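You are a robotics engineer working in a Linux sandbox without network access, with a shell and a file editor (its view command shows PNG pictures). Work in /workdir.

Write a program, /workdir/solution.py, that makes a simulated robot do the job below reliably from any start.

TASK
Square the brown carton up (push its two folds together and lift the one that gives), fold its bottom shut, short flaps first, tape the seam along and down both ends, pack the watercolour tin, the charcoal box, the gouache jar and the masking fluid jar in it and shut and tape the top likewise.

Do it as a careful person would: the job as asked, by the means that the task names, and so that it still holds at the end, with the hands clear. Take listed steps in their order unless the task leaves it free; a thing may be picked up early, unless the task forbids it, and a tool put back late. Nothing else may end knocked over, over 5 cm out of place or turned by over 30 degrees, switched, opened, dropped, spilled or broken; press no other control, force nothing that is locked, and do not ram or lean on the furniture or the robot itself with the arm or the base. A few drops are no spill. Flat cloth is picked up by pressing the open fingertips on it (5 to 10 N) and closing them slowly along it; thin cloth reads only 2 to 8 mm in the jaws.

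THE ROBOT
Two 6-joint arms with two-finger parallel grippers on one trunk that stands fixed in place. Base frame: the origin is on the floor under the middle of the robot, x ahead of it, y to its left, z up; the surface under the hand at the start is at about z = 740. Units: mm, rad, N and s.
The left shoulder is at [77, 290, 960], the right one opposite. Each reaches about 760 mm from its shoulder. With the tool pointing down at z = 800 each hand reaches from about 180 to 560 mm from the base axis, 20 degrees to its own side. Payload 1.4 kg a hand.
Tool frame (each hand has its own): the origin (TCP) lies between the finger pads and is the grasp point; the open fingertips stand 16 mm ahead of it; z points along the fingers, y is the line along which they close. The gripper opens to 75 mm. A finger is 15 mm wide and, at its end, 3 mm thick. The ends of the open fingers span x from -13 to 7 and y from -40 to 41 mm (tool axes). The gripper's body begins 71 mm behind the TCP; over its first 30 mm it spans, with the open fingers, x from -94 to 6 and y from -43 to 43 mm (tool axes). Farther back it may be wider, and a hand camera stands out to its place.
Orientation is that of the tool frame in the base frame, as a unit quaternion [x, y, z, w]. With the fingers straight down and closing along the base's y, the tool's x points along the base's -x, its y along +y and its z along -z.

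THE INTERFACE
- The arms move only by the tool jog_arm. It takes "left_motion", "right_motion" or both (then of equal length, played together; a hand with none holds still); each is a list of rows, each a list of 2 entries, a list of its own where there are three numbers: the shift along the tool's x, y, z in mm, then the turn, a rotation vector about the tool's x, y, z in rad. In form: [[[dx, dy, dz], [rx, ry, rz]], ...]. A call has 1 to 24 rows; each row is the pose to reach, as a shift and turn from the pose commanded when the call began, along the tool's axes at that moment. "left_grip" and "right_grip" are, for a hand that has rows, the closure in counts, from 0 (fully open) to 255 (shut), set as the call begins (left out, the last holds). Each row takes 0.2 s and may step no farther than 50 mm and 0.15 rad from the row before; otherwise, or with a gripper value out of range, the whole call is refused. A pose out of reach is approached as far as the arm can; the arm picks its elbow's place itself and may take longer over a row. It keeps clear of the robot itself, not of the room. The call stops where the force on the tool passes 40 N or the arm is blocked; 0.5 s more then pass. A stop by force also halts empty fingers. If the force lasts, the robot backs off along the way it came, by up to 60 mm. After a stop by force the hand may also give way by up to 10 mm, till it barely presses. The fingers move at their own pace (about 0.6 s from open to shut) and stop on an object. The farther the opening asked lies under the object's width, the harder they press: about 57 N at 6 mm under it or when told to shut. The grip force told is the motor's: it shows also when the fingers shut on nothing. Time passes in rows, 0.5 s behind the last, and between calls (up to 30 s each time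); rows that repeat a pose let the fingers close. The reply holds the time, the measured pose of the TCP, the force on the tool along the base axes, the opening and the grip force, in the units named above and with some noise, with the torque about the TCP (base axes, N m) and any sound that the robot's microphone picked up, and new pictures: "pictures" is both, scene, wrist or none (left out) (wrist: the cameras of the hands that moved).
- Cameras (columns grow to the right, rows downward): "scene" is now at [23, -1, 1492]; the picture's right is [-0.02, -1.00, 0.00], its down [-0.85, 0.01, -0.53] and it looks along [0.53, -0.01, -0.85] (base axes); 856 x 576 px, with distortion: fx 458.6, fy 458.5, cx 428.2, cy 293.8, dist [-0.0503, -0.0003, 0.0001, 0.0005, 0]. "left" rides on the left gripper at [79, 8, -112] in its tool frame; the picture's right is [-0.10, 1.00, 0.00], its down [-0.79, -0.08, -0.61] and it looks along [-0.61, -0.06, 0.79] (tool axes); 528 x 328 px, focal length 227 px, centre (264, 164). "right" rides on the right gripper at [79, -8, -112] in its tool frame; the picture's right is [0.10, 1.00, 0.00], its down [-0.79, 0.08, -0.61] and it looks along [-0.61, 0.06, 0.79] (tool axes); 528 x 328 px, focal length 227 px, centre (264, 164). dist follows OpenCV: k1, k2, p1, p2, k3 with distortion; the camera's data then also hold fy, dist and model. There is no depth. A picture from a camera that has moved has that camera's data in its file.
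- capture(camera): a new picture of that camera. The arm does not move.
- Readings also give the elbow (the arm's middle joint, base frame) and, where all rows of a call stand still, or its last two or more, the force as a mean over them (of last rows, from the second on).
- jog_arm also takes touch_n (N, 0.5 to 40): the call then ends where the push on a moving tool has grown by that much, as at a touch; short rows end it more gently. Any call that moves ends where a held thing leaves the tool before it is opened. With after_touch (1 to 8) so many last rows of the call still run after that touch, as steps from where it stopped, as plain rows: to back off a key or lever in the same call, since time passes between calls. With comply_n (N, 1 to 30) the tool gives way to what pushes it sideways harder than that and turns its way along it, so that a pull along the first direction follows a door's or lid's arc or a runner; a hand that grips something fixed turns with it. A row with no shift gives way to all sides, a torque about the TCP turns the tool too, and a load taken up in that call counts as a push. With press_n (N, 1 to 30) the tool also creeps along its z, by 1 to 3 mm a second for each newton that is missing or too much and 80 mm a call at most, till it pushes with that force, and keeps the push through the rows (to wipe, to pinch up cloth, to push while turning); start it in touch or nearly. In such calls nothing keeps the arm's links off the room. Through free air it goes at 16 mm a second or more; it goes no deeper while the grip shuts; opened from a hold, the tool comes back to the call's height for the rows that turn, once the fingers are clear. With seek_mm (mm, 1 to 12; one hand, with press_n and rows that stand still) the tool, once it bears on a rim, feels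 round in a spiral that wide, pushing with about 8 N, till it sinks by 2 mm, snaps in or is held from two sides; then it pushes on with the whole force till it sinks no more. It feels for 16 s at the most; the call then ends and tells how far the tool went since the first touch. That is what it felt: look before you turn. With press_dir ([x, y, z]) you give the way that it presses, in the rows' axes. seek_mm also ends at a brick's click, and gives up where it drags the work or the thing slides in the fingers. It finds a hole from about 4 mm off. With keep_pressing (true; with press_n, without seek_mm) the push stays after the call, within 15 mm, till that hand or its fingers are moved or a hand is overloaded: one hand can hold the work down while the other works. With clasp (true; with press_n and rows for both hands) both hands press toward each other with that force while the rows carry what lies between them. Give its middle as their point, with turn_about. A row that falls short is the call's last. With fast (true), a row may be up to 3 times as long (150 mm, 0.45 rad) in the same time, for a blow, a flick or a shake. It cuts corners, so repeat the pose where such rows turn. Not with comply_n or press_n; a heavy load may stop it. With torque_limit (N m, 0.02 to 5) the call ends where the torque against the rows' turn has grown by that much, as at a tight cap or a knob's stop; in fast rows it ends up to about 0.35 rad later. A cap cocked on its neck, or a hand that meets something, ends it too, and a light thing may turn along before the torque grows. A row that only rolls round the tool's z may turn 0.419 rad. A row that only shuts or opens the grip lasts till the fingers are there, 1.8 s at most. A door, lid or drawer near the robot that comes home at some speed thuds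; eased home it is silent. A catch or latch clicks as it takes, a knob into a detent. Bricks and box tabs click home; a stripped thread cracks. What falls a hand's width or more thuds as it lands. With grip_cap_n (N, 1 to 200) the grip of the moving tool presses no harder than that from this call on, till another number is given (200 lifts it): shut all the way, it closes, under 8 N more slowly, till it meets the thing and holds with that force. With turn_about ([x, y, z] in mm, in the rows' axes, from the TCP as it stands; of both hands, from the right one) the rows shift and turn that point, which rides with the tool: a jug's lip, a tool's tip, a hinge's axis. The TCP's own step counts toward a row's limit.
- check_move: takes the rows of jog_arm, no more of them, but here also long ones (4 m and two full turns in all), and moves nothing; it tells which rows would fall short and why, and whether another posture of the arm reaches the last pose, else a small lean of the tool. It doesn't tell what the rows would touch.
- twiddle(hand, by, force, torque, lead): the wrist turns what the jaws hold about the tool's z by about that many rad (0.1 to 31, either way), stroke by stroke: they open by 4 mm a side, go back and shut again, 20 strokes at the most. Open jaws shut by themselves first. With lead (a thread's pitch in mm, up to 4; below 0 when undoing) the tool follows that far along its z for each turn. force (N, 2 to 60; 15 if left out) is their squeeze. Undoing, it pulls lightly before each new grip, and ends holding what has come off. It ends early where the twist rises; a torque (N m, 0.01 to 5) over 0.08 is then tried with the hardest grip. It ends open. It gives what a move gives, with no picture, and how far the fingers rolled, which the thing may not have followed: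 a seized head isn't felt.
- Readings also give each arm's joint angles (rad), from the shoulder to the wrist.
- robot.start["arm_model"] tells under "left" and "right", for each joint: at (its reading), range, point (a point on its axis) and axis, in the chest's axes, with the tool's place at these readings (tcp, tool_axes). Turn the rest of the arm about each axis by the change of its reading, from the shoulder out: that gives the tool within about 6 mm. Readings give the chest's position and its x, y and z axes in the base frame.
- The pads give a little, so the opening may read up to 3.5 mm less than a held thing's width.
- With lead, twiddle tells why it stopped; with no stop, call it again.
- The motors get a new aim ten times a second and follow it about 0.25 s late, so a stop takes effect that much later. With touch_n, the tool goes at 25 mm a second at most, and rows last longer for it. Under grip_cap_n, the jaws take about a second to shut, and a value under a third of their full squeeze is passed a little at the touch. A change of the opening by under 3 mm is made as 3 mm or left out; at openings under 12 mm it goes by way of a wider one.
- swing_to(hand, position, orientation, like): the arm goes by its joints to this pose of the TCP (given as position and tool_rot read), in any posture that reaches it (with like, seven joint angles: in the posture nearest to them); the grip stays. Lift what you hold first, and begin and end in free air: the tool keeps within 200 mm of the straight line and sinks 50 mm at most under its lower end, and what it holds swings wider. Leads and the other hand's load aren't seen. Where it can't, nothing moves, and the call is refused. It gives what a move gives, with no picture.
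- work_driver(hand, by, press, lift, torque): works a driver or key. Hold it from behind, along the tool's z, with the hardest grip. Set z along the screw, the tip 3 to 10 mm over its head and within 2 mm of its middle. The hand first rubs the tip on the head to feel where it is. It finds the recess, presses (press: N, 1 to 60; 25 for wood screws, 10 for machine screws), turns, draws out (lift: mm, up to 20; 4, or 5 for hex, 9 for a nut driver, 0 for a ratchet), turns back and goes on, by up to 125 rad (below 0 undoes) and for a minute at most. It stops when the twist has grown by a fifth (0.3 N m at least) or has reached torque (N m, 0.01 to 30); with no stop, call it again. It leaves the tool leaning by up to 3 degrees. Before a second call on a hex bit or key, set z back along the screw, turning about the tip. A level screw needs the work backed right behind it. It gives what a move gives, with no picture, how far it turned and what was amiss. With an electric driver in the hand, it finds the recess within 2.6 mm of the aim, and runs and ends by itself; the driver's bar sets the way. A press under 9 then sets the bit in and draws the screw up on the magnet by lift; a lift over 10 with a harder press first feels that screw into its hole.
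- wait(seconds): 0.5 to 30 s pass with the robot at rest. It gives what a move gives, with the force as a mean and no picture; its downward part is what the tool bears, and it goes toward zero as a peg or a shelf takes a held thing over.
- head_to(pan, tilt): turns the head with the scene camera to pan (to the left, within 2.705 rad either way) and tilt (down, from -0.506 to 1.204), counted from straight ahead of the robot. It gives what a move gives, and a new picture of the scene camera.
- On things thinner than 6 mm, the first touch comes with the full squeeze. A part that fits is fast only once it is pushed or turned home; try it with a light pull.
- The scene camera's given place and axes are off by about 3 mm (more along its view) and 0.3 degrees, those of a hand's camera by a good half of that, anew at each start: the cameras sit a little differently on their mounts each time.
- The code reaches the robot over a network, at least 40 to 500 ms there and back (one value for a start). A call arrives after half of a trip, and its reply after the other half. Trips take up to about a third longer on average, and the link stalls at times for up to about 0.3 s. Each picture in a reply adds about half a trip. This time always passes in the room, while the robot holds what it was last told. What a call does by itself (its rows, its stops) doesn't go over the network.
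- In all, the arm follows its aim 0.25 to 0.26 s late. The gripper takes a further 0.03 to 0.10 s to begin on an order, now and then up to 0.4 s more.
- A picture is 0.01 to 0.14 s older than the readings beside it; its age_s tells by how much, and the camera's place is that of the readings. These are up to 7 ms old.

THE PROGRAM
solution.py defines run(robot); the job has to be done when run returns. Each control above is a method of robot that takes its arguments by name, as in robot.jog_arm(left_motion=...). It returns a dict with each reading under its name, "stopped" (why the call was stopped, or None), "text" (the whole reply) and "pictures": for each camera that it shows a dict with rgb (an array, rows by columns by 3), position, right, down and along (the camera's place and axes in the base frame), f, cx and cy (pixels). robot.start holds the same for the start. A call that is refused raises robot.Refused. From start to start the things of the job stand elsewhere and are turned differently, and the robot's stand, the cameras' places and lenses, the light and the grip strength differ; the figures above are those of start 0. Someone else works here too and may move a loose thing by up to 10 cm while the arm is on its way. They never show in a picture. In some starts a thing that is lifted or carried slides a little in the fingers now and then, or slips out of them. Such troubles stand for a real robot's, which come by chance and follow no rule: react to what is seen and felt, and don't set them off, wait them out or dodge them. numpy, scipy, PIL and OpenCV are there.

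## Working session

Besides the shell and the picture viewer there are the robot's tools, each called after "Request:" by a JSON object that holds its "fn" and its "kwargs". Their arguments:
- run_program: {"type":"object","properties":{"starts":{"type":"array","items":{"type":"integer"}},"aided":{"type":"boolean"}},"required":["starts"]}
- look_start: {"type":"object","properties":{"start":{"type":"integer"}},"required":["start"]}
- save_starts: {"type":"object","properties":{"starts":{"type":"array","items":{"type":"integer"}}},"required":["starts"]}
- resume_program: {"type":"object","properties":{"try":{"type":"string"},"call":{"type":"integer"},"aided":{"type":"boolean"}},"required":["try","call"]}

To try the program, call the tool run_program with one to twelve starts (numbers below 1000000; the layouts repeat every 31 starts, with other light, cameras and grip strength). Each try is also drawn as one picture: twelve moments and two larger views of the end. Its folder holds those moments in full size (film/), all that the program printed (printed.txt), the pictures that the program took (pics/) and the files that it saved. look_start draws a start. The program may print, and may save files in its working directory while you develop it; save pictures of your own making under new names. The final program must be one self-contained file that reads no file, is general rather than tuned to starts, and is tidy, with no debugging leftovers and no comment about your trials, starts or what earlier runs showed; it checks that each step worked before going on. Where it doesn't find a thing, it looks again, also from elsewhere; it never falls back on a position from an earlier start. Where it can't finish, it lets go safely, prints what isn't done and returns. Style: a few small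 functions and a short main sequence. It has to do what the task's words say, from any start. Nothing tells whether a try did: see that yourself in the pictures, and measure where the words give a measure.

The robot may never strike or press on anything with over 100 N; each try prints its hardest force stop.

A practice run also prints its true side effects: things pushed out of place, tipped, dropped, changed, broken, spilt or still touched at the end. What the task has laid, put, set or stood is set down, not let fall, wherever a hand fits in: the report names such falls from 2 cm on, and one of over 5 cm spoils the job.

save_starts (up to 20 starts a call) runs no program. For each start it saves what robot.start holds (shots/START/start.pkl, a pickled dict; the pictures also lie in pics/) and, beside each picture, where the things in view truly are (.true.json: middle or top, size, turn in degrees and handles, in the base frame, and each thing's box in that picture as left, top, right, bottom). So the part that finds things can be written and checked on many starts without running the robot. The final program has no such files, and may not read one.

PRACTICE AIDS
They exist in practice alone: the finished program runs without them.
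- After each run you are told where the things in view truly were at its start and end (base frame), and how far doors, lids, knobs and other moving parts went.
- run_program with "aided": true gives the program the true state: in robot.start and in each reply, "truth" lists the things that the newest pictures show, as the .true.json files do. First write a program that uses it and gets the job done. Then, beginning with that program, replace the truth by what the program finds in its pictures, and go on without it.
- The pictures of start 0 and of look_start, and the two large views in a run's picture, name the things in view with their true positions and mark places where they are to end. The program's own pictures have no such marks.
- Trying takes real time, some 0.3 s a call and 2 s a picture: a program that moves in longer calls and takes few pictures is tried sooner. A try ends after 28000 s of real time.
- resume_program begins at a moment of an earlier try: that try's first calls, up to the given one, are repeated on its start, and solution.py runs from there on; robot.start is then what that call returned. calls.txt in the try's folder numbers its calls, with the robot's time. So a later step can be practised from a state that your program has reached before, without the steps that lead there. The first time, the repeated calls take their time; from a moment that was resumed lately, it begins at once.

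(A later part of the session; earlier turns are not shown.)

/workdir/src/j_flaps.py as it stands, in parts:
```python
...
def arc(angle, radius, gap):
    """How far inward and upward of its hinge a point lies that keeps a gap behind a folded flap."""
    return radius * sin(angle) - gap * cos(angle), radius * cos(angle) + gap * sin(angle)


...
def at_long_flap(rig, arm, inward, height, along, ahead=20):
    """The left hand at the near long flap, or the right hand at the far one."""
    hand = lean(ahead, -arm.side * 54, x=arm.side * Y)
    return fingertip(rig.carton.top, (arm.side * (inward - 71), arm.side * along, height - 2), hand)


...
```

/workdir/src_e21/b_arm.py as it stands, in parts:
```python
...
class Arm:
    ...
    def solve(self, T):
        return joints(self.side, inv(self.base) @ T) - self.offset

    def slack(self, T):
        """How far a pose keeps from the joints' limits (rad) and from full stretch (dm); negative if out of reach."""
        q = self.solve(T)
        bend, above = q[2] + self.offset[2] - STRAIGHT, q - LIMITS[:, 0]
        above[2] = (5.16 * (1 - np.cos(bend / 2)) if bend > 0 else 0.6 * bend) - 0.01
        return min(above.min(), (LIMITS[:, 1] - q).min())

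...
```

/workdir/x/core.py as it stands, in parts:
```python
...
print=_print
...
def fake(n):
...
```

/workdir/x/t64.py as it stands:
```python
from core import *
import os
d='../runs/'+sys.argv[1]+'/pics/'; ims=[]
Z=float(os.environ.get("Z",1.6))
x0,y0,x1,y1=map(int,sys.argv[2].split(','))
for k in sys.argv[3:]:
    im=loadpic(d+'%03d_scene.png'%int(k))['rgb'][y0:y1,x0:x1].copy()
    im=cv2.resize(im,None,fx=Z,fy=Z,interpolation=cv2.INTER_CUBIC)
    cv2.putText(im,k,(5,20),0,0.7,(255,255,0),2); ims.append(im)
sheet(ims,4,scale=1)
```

View /workdir/x/a.png

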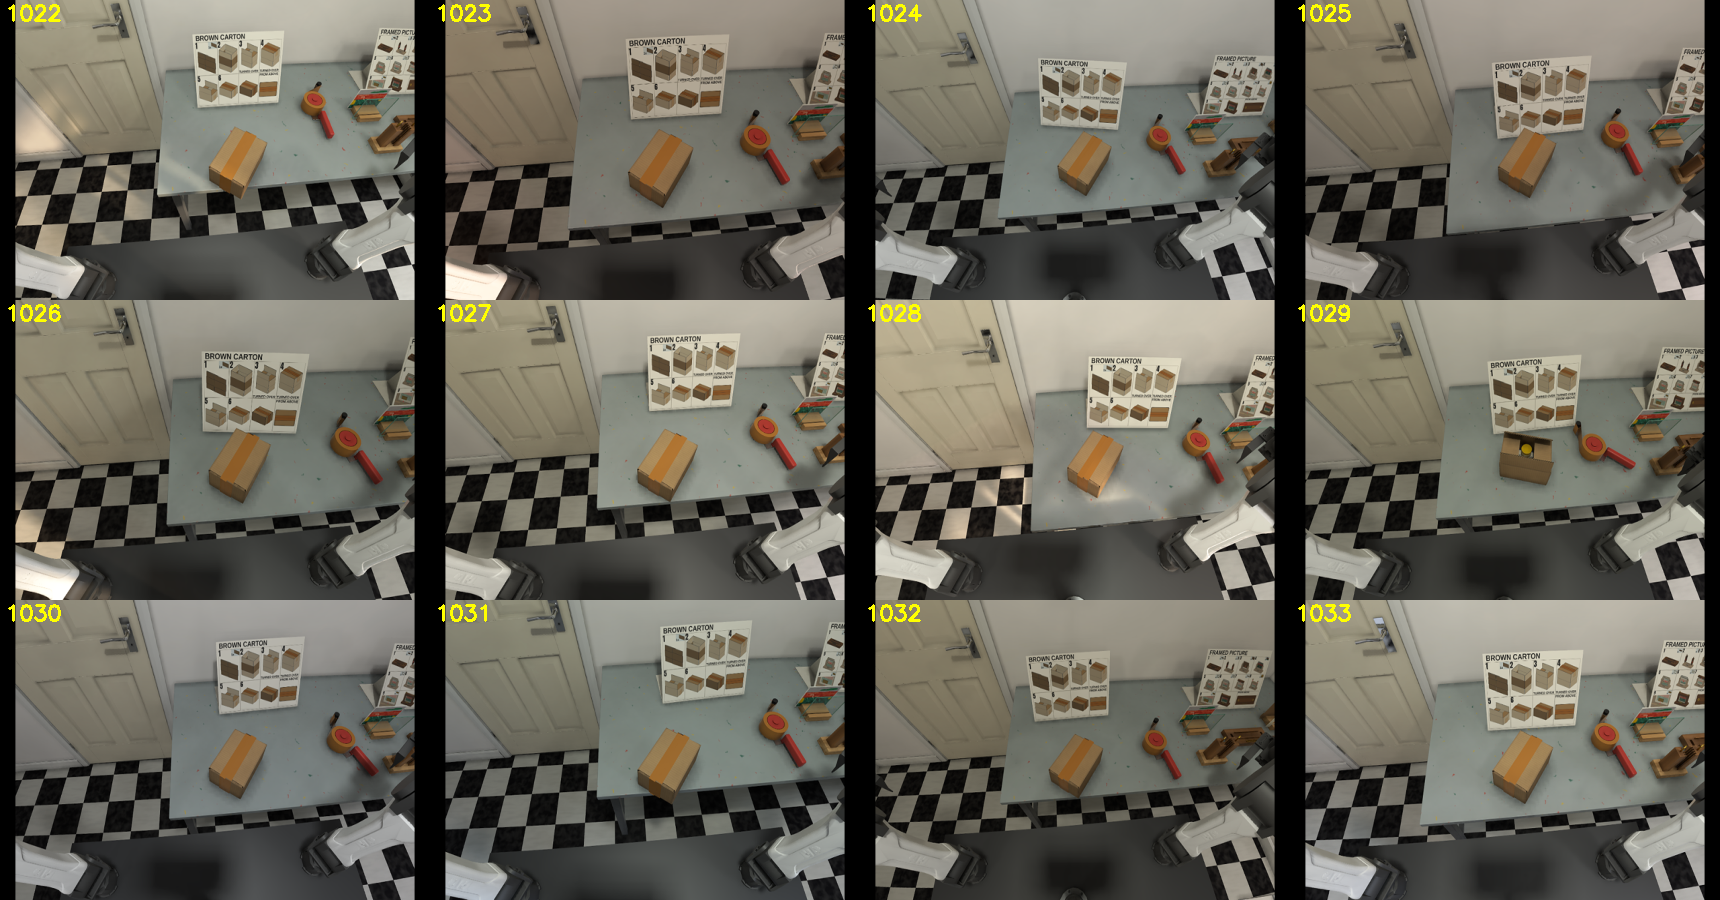

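View /workdir/x/b.png

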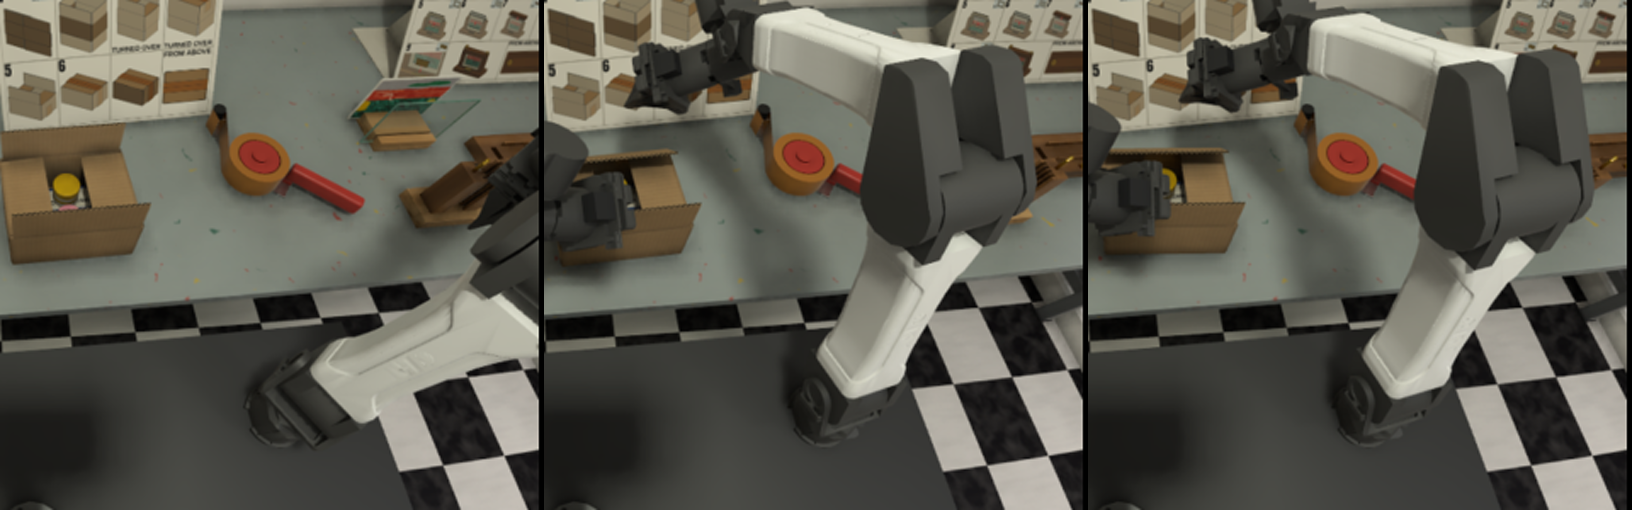

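```bash
cd /workdir; for d in runs/095_start10{01,12,13,15,16,17,19}; do echo $d; grep -i "longs" $d/log.txt | sed -n '6,8p;16p' | cut -c1-230; done; sed -n 1,202p src/k_tape.py | grep -n -A32 "def cover\|def hold_flaps\|def shut" | head -70; grep -n -A22 "def aim\|def correct" src/b_arm.py
```

```text
runs/095_start1001
  longs #162 f_:1 b_:53 ft:0 bt:1 wall 345,-50,861 -94.0 | tip -73,-4,-11 off 4,-2,3 | tip 30,2,29 off -1,4,0 
  longs #163 f_:1 b_:71 ft:0 bt:1 wall 345,-50,861 -94.0 | tip -74,-5,-11 off 2,-3,3 | tip 24,0,17 off 0,2,0 
  longs #164 f_:1 b_:90 ft:0 bt:1 wall 346,-51,861 -94.0 | tip -75,-6,-12 off 2,-3,3 | tip 25,0,0 off 3,2,-3 
  longs #182 f_:90 b_:48 ft:1 bt:1 wall 345,-46,861 -101.0 | tip -22,1,7 off 0,-1,4 | tip 80,3,-13 off 1,1,2 
runs/095_start1012
  longs #209 f_:1 b_:70 ft:0 bt:1 wall 346,-127,861 -91.0 | tip -73,-5,-11 off 3,-2,4 | tip 26,0,21 off -5,1,-8 
  longs #210 f_:1 b_:90 ft:0 bt:1 wall 347,-127,861 -91.0 | tip -73,-6,-11 off 3,-3,4 | tip 10,-1,4 off -15,-1,-14 
  longs #211 f_:1 b_:90 ft:0 bt:1 wall 347,-127,861 -91.0 | tip -74,-6,-11 off 3,-3,4 | tip 22,0,1 off 1,1,-2 
  longs #227 f_:90 b_:50 ft:2 bt:1 wall 346,-121,861 -94.0 | tip -19,4,5 off 4,2,1 | tip 83,3,-15 off 4,1,0 
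runs/095_start1013
  longs #184 f_:2 b_:58 ft:0 bt:1 wall 342,-36,861 -94.0 | tip -74,-3,-14 off 2,0,1 | tip 30,3,27 off -1,4,-2 
  longs #185 f_:2 b_:77 ft:0 bt:1 wall 342,-36,861 -94.0 | tip -75,-4,-14 off 2,-1,1 | tip 24,0,14 off -1,2,-3 
  longs #186 f_:1 b_:90 ft:0 bt:1 wall 342,-36,861 -94.0 | tip -76,-4,-14 off 1,-2,1 | tip 23,-2,2 off 1,0,-2 
  longs #204 f_:90 b_:50 ft:1 bt:0 wall 340,-29,861 -100.0 | tip -24,0,6 off -2,-1,2 | tip 81,4,-13 off 2,1,2 
runs/095_start1015
  longs #174 f_:4 b_:65 ft:-3 bt:1 wall 343,-126,857 -92.0 | tip -75,-3,-12 off 1,0,3 | tip 22,2,23 off -9,3,-6 
  longs #175 f_:4 b_:87 ft:-3 bt:1 wall 343,-126,857 -92.0 | tip -77,-4,-12 off 0,-1,3 | tip 7,-3,3 off -17,-2,-14 
  longs #176 f_:4 b_:90 ft:-3 bt:1 wall 343,-126,857 -92.0 | tip -77,-4,-13 off -1,-1,2 | tip 18,-2,-2 off -3,-1,-5 
  longs #194 f_:90 b_:48 ft:-2 bt:1 wall 339,-121,857 -93.0 | tip -23,1,5 off -1,-1,2 | tip 81,2,-13 off 2,0,2 
runs/095_start1016
  longs #197 f_:1 b_:62 ft:1 bt:0 wall 346,-82,861 -94.0 | tip -75,-5,-12 off 2,-2,3 | tip 25,1,24 off -6,2,-5 
  longs #198 f_:1 b_:76 ft:1 bt:0 wall 346,-83,861 -94.0 | tip -76,-6,-12 off 0,-3,3 | tip 21,0,13 off -3,1,-5 
  longs #199 f_:1 b_:90 ft:0 bt:1 wall 346,-83,861 -94.0 | tip -77,-7,-12 off 0,-4,3 | tip 21,-2,0 off -1,0,-3 
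  longs #217 f_:90 b_:49 ft:1 bt:1 wall 345,-80,861 -98.0 | tip -24,1,7 off -2,-1,4 | tip 81,3,-14 off 2,0,1 
runs/095_start1017
  longs #149 f_:1 b_:59 ft:0 bt:0 wall 339,-112,861 -99.0 | tip -74,-3,-13 off 3,-1,2 | tip 31,0,27 off 0,2,-2 
  longs #150 f_:1 b_:76 ft:0 bt:0 wall 339,-112,861 -99.0 | tip -75,-4,-13 off 2,-2,2 | tip 26,-1,15 off 1,0,-3 
  longs #151 f_:1 b_:90 ft:0 bt:1 wall 341,-113,861 -99.0 | tip -75,-5,-12 off 1,-2,2 | tip 26,-2,2 off 4,0,-1 
  longs #167 f_:90 b_:49 ft:1 bt:1 wall 340,-108,861 -103.0 | tip -25,3,6 off -2,1,3 | tip 83,3,-13 off 4,0,2 
runs/095_start1019
  longs #130 f_:1 b_:48 ft:0 bt:1 wall 334,-39,861 -93.0 | tip -74,-2,-15 off 2,1,-1 | tip 32,3,34 off 1,5,5 
  longs #131 f_:1 b_:66 ft:0 bt:0 wall 334,-39,861 -93.0 | tip -75,-2,-16 off 1,0,-1 | tip 26,3,22 off 1,4,5 
  longs #132 f_:1 b_:90 ft:0 bt:0 wall 334,-39,861 -93.0 | tip -77,-3,-16 off 0,0,-1 | tip 22,1,4 off 1,3,0 
  longs #150 f_:90 b_:50 ft:1 bt:1 wall 330,-34,861 -97.0 | tip -20,1,5 off 2,-1,1 | tip 81,4,-14 off 2,2,1 
94:    def aim(self, T):
95-        """The pose to command next so that the tool gets to T, pushing as told. The elbow stays a little bent,
96-        since a straight arm follows badly."""
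97-        if self.slack(T) < -0.06:
98-            raise Trouble(f"the {self.name} hand can't reach {T[:3, 3].round()}")
99-        q = self.solve(T)
100-        q = q + DRAW_IN * max(0, 0.6 - q[2])
101-        self.sense = np.clip(self.sense + (q - self.want) / 0.003, -1, 1)
102-        self.bias = self.bias * np.exp(-np.abs(q - self.want) / 0.15)
103-        self.want, self.goal = q, T
104-        torque = torques(self.side, q, self.push, self.point)
105-        if self.held:
106-            torque += torques(self.side, q, self.held.weight * UP, at(inv(self.grasp), self.held.middle))
107-        q = q + self.bias + FRICTION * self.sense + torque / STIFFNESS
108-        q = np.clip(q, LIMITS[:, 0] + 0.004, LIMITS[:, 1] - 0.004)
109-        return links(self.side, q)[-1]
110-
111:    def correct(self):
112-        """Take up what the joints lack of their aim, unless the arm is nearly stretched."""
113-        error = self.want - self.q
114-        large = (np.abs(error) > np.array([2, 2, 2, 4, 4, 6]) * 1e-3) & (self.want[2] > 0.9)
115-        self.sense = np.where(large, np.sign(error), self.sense)
116-        self.bias = self.bias + error * large
117-
118-    def balls(self, q):
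119-        """Centres and radii of balls that cover the arm, the hand and its load."""
120-        w, s = self.width / 2, self.side
121-        finger = [(-3, w + 3, 8, 10), (-9, w + 6, -12, 16), (-18, w + 9, -36, 24), (-18, w + 6, -64, 26),
122-                  (-64, w + 6, -68, 28), (-72, 22, -80, 24)]
123-        hand = finger + [(x, -y, z, r) for x, y, z, r in finger]
124-        hand += [(*at(inv(self.grasp), ball[:3]), ball[3]) for ball in (self.held.bulk if self.held else [])]
125-        hand += [(-44, 0, -115, 35), (-44, 0, -165, 35), (10, 0, -108, 16), (45, 0, -114, 16), (90, 8 * s, -120, 23)]
126-        parts = {1: [(0, 0, z, 45) for z in (0, 70, 140, 200, 264)],
127-                 2: [(x, 0, 60, 42) for x in (30, 90, 145, 195, 245)],
128-                 3: [(74, 0, 66, 42), (20, 0, 50, 36)], 6: hand}
129-        frames = self.frames(q)
130-        centres = [np.array(b)[:, :3] @ np.swapaxes(frames[i][..., :3, :3], -1, -2) + frames[i][..., None, :3, 3]
131-                   for i, b in parts.items()]
132-        return np.concatenate(centres, -2), np.concatenate([np.array(b)[:, 3] for b in parts.values()])
133-
```

```bash
cd /workdir; cat src/k_tape.py | sed -n 60,202p
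```

```text
def gun_way(rig):
    """Poses that turn the gun toward the carton."""
    hand, lying = rig.right, rig.gun.frame
    swing = wrap(rig.carton.state[2] + 70 - yaw_of(lying)) + 110
    poses = [leaning(lying @ Rz(swing * share), 42 * share) for share in (1 / 3, 2 / 3)]
    return [T for T in poses if hand.slack(T) > 0.03 and hand.clearance(hand.solve(T), rig.boxes()) > 8]


def hold_shut(rig):
    """Press both long flaps down with the left hand's open fingers, at the end of the seam that is taped last."""
    def astride(height):
        return {rig.left: fingertip(rig.carton.top, (0, 70, height), pointing(heading(-90, 45), x=-UP), (7, 0, 16))}

    approach(rig, "carton", lambda: [astride(95)], 75)
    rig.move(astride(70), settle=1)
    for height, force, width in ((45, 1, 75), (30, 5, 70), (15, 8, 60), (0, 12, 50)):
        rig.move(astride(height), {rig.left: -force * UP}, step=8, grips={rig.left: width})
    rig.carton.state[6:8] = 90
    if not sight(rig, "carton", [rig.look()], (8, 8, 4, 2), reach=0) or rig.left.pose[2, 3] > rig.left.goal[2, 3] + 12:
        raise Trouble("the flaps aren't held shut")


def hold_aside(rig):
    """Shift the left hand from the seam to the far flap, out of the gun's way."""
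    def on_flap(*point):
        return fingertip(rig.carton.top, point, pointing(heading(-150, 45), x=Y))

    rig.relax({rig.left: up(rig.left.goal, 25)})
    rig.move({rig.left: [on_flap(60, 70, 40), on_flap(52, 20, 15)]}, settle=1, grips={rig.left: 0})
    rig.move({rig.left: on_flap(52, 20, 0)}, step=6, hold=0)
    rig.move({rig.left: rig.left.goal}, {rig.left: -12 * UP})


def lay_tape(rig):
    """Roll the gun up one end wall, along the seam and down the other wall, and part the tape."""
    hand, top = rig.right, rig.carton.top
    hand.point = at(inv(hand.grasp), Gun.ROLLER)

    def pose(y, z, tilt):
        return top @ shift(0, y, z) @ Rx(tilt) @ pointing(-X, x=-UP) @ shift(*-Gun.ROLLER) @ hand.grasp

    def roll(y, z, tilt, along=0, down=0, **options):
        rig.move({hand: pose(y, z, tilt)}, {hand: top[:3, :3] @ (0, along, -down)}, step=6, angle=0.05, **options)
        check_hold(hand)
        spy(rig, "roll", (y, z, tilt, *at(inv(top) @ hand.pose, hand.point)))
        return at(inv(top) @ hand.pose, hand.point)

    def hop(*points):
        rig.relax({hand: [pose(*point) for point in points]}, step=12, settle=1)

    rig.move({hand: pose(-142, -40, 10)}, step=23, angle=0.07, hold=0)
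    rig.heard.clear()
    for force in 5.5, 7.5:
        hop((-132, -48, 10))
        roll(-114, -48, 10, 1)
        start = roll(-114, -48, 10, force, hold=3)[1] + 19
        for z in range(-16, 5, 4):
            if roll(-114, z, 10, force - 1)[2] > -12:
                break
        if "rip" in rig.heard:
            break
        hop((-132, -8, 10))
    else:
        raise Trouble("no tape comes off the roll")
    hop((-124, -5, 10), (-120, 26, 5), (start, 24, 5))
    roll(start, 12, 5, 0, 1)
    roll(start, 12, 5, 0, 5)
    roll(-15, 12, -10, 0.5, 5)
    hold_aside(rig)
    roll(50, 12, -30, 0.5, 5)
    roll(start + 175, 12, -50, 0.5, 4.5)
    level = roll(start + 191, 12, -56, 0.5, 3.5)[2] - 12
    hop((start + 195, level + 26, -56), (start + 226, level + 22, -56))
    hop((start + 224, level - 11, -56))
    roll(start + 209, level - 11, -56, -1)
    roll(start + 209, level - 11, -56, -5.5, hold=2)
    roll(start + 209, level - 48, -56, -5.5)
    roll(start + 209, level - 9, -56, -3)
    roll(start + 228, level - 9, -56)
    rig.move({hand: [pose(140, 50, -25), pose(-140, 80, 0), beside_carton(rig)]})
    spy(rig, "parted", 0)


def tape_shows(view, frame):
    """How much warmer the middle of a stretch of the tape's way looks than the card on either side."""
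    middle, sides = (view.project(at(frame, patch(xs, (-3, 0, 3), 0)))
                     for xs in (range(-12, 13, 6), (-52, -40, 40, 52)))
    if unit(view.camera[:3, 3] - frame[:3, 3]) @ frame[:3, 2] < 0.2 or not view.visible(middle).all():
        return 0
    beside = view.sample(view.colours["warm"], sides)[view.visible(sides)]
    return np.median(view.sample(view.colours["warm"], middle)) - np.median(beside) if len(beside) > 3 else 0


def is_taped(rig):
    """Look whether the tape runs all along the seam and down both end walls."""
    if rig.carton.state[6:8].min() < 70:
        return False
    flaps_at(rig, LONG, 90)
    views = [rig.look()]
    approach(rig, "carton", lambda: [above(rig, *standing_clasp(rig, rig.carton.frame))], 12)
    views += [rig.look(arm) for arm in rig.arms]
    stretches = [shift(y=y) for y in range(-90, 91, 20)]
    stretches += [shift(0, 103 * side, z) @ Rx(-90 * side) for side in (1, -1) for z in (-14, -31)]
    shows = [max(tape_shows(view, rig.carton.top @ stretch) for view in views) for stretch in stretches]
    spy(rig, "tape", shows)
    return min(shows) > 0.15


def tape_once(rig):
    flaps_at(rig, LONG, 50, 90)
    swivel(rig, 53)
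    take_gun(rig)
    hold_shut(rig)
    for T in *gun_way(rig), beside_carton(rig):
        rig.travel({rig.right: T}, hold=0)
    lay_tape(rig)
    rig.relax({rig.left: up(rig.left.goal, 60)})
    for T in gun_way(rig)[::-1]:
        rig.travel({rig.right: T}, hold=0)
    put(rig, rig.right, rig.gun.frame)
    rig.right.point = TIP


def tape_seam(rig):
    if is_taped(rig):
        return ready_gun(rig)
    tape_once(rig)
    if not is_taped(rig):
        raise Trouble("the tape has a gap")


def return_gun(rig):
    home = rig.homes["tape gun"]
    places = sorted(((np.hypot(x, y) / 20 + abs(yaw) / 15, shift(x, y) @ home @ Rz(yaw))
                     for x, y, yaw in itertools.product((0, -10, 10), repeat=3)), key=lambda place: place[0])
    for _ in range(3):
        rig.stand_aside()
        if near(find(rig, "tape gun").frame, home, 28, 0.3):
            return
        if not best_move(rig, "tape gun", places):
            park_gun(rig)
        move_thing(rig, "tape gun", lambda: places)
    raise Trouble("the tape gun isn't back in its place")
```

```bash
cd /workdir/x; cat > t90.py <<'EOF'
import core
from core import *
np.set_printoptions(precision=2,suppress=True,linewidth=170)
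rig=fake(6); c=rig.carton
for name,(x,y,yaw,t) in {'1029':(425,-105,0,3),'1029b':(440,-126,-10,3),'1022':(440,-125,0,3),'1022bot':(440,-125,0,1),'1012bot':(415,-125,0,1),'1032':(410,-48,0,3),'1027':(410,-125,0,3)}.items():
    c.state=np.array([x,y,yaw,88,92,92,0,0,t],float); print(name)
    for angle in (0,32,60,75,92):
        point=*arc(angle,np.interp(angle,(25,45),(54,49)),6),np.interp(angle,(0,50),(-9,0))
        T=at_long_flap(rig,rig.right,*point); q=rig.right.solve(T)
        B=at_long_flap(rig,rig.left,1.5-6.5,-14,-4,30)
        if angle in(0,60,92): print('  ',angle,'slack %.2f'%rig.right.slack(T),q,' brace slack %.2f'%rig.left.slack(B),rig.left.solve(B))
EOF
python3 t90.py; sed -n 1,93p ../src/b_arm.py | grep -n -E "STIFF|FRICTION|DRAW_IN|LIMITS =" ; rm -f a.png; Z=2 python3 t64.py 096_start1029 330,190,540,380 636 660 684 708 734 752 774 798 2>&1 | tail -1; ls ../runs/096_start1029/pics | grep scene.png | tail -24 | tr '\n' ' '
```

```text
1029
   0 slack 0.72 [ 0.22  0.43  1.8   0.33  0.76 -1.27]  brace slack 0.86 [ 0.95  0.48  2.2  -0.5   1.38 -0.77]
   60 slack 0.72 [ 0.22  0.32  2.07  0.17  0.76 -1.27]  brace slack 0.86 [ 0.95  0.48  2.2  -0.5   1.38 -0.77]
   92 slack 0.73 [ 0.23  0.35  2.15  0.05  0.76 -1.26]  brace slack 0.86 [ 0.95  0.48  2.2  -0.5   1.38 -0.77]
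1029b
   0 slack 0.79 [ 0.16  0.39  1.88  0.2   0.83 -1.14]  brace slack 0.96 [ 0.87  0.53  2.09 -0.4   1.18 -0.93]
   60 slack 0.80 [ 0.18  0.28  2.14  0.03  0.84 -1.12]  brace slack 0.96 [ 0.87  0.53  2.09 -0.4   1.18 -0.93]
   92 slack 0.81 [ 0.19  0.32  2.22 -0.09  0.84 -1.11]  brace slack 0.96 [ 0.87  0.53  2.09 -0.4   1.18 -0.93]
1022
   0 slack 0.69 [ 0.16  0.48  1.72  0.42  0.73 -1.34]  brace slack 0.98 [ 0.95  0.55  2.08 -0.45  1.38 -0.77]
   60 slack 0.69 [ 0.16  0.36  2.    0.26  0.73 -1.35]  brace slack 0.98 [ 0.95  0.55  2.08 -0.45  1.38 -0.77]
   92 slack 0.69 [ 0.16  0.39  2.08  0.14  0.73 -1.34]  brace slack 0.98 [ 0.95  0.55  2.08 -0.45  1.38 -0.77]
1022bot
   0 slack 0.69 [ 0.16  0.41  1.54  0.67  0.73 -1.34]  brace slack 1.06 [ 0.95  0.38  2.   -0.2   1.38 -0.77]
   60 slack 0.69 [ 0.16  0.26  1.84  0.52  0.73 -1.35]  brace slack 1.06 [ 0.95  0.38  2.   -0.2   1.38 -0.77]
   92 slack 0.69 [ 0.16  0.26  1.95  0.41  0.73 -1.34]  brace slack 1.06 [ 0.95  0.38  2.   -0.2   1.38 -0.77]
1012bot
   0 slack 0.70 [ 0.17  0.31  1.67  0.62  0.73 -1.33]  brace slack 0.99 [ 1.    0.33  2.07 -0.23  1.43 -0.74]
   60 slack 0.70 [ 0.17  0.17  1.96  0.48  0.73 -1.33]  brace slack 0.99 [ 1.    0.33  2.07 -0.23  1.43 -0.74]
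   92 slack 0.70 [ 0.17  0.17  2.07  0.37  0.73 -1.32]  brace slack 0.99 [ 1.    0.33  2.07 -0.23  1.43 -0.74]
1032
   0 slack 0.81 [ 0.36  0.42  1.83  0.19  0.84 -1.11]  brace slack 0.62 [ 0.88  0.33  2.44 -0.59  1.33 -0.81]
   60 slack 0.82 [ 0.39  0.32  2.1   0.02  0.86 -1.08]  brace slack 0.62 [ 0.88  0.33  2.44 -0.59  1.33 -0.81]
   92 slack 0.83 [ 0.4   0.35  2.18 -0.1   0.86 -1.07]  brace slack 0.62 [ 0.88  0.33  2.44 -0.59  1.33 -0.81]
1027
   0 slack 0.70 [ 0.18  0.37  1.87  0.35  0.73 -1.32]  brace slack 0.89 [ 1.01  0.5   2.16 -0.49  1.44 -0.74]
   60 slack 0.70 [ 0.17  0.26  2.14  0.21  0.73 -1.33]  brace slack 0.89 [ 1.01  0.5   2.16 -0.49  1.44 -0.74]
   92 slack 0.70 [ 0.18  0.29  2.22  0.08  0.74 -1.32]  brace slack 0.89 [ 1.01  0.5   2.16 -0.49  1.44 -0.74]
3:LIMITS = np.array([[-2.583, 3.019], [-1.535, 2.059], [0.3, 3.054], [-1.535, 1.535], [0.035, 3.106], [-2.059, 2.059]])
5:DRAW_IN = np.array([0, -0.49, 1, -0.51, 0, 0])
6:STIFFNESS = np.array([80, 80, 80, 10, 10, 10.0])
7:FRICTION = np.array([5, 20, 14, 11, 9, 10]) * 1e-3
636_scene.png 640_scene.png 659_scene.png 660_scene.png 661_scene.png 666_scene.png 684_scene.png 685_scene.png 690_scene.png 708_scene.png 709_scene.png 714_scene.png 715_scene.png 734_scene.png 735_scene.png 739_scene.png 752_scene.png 756_scene.png 774_scene.png 775_scene.png 780_scene.png 798_scene.png 799_scene.png 804_scene.png 
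```

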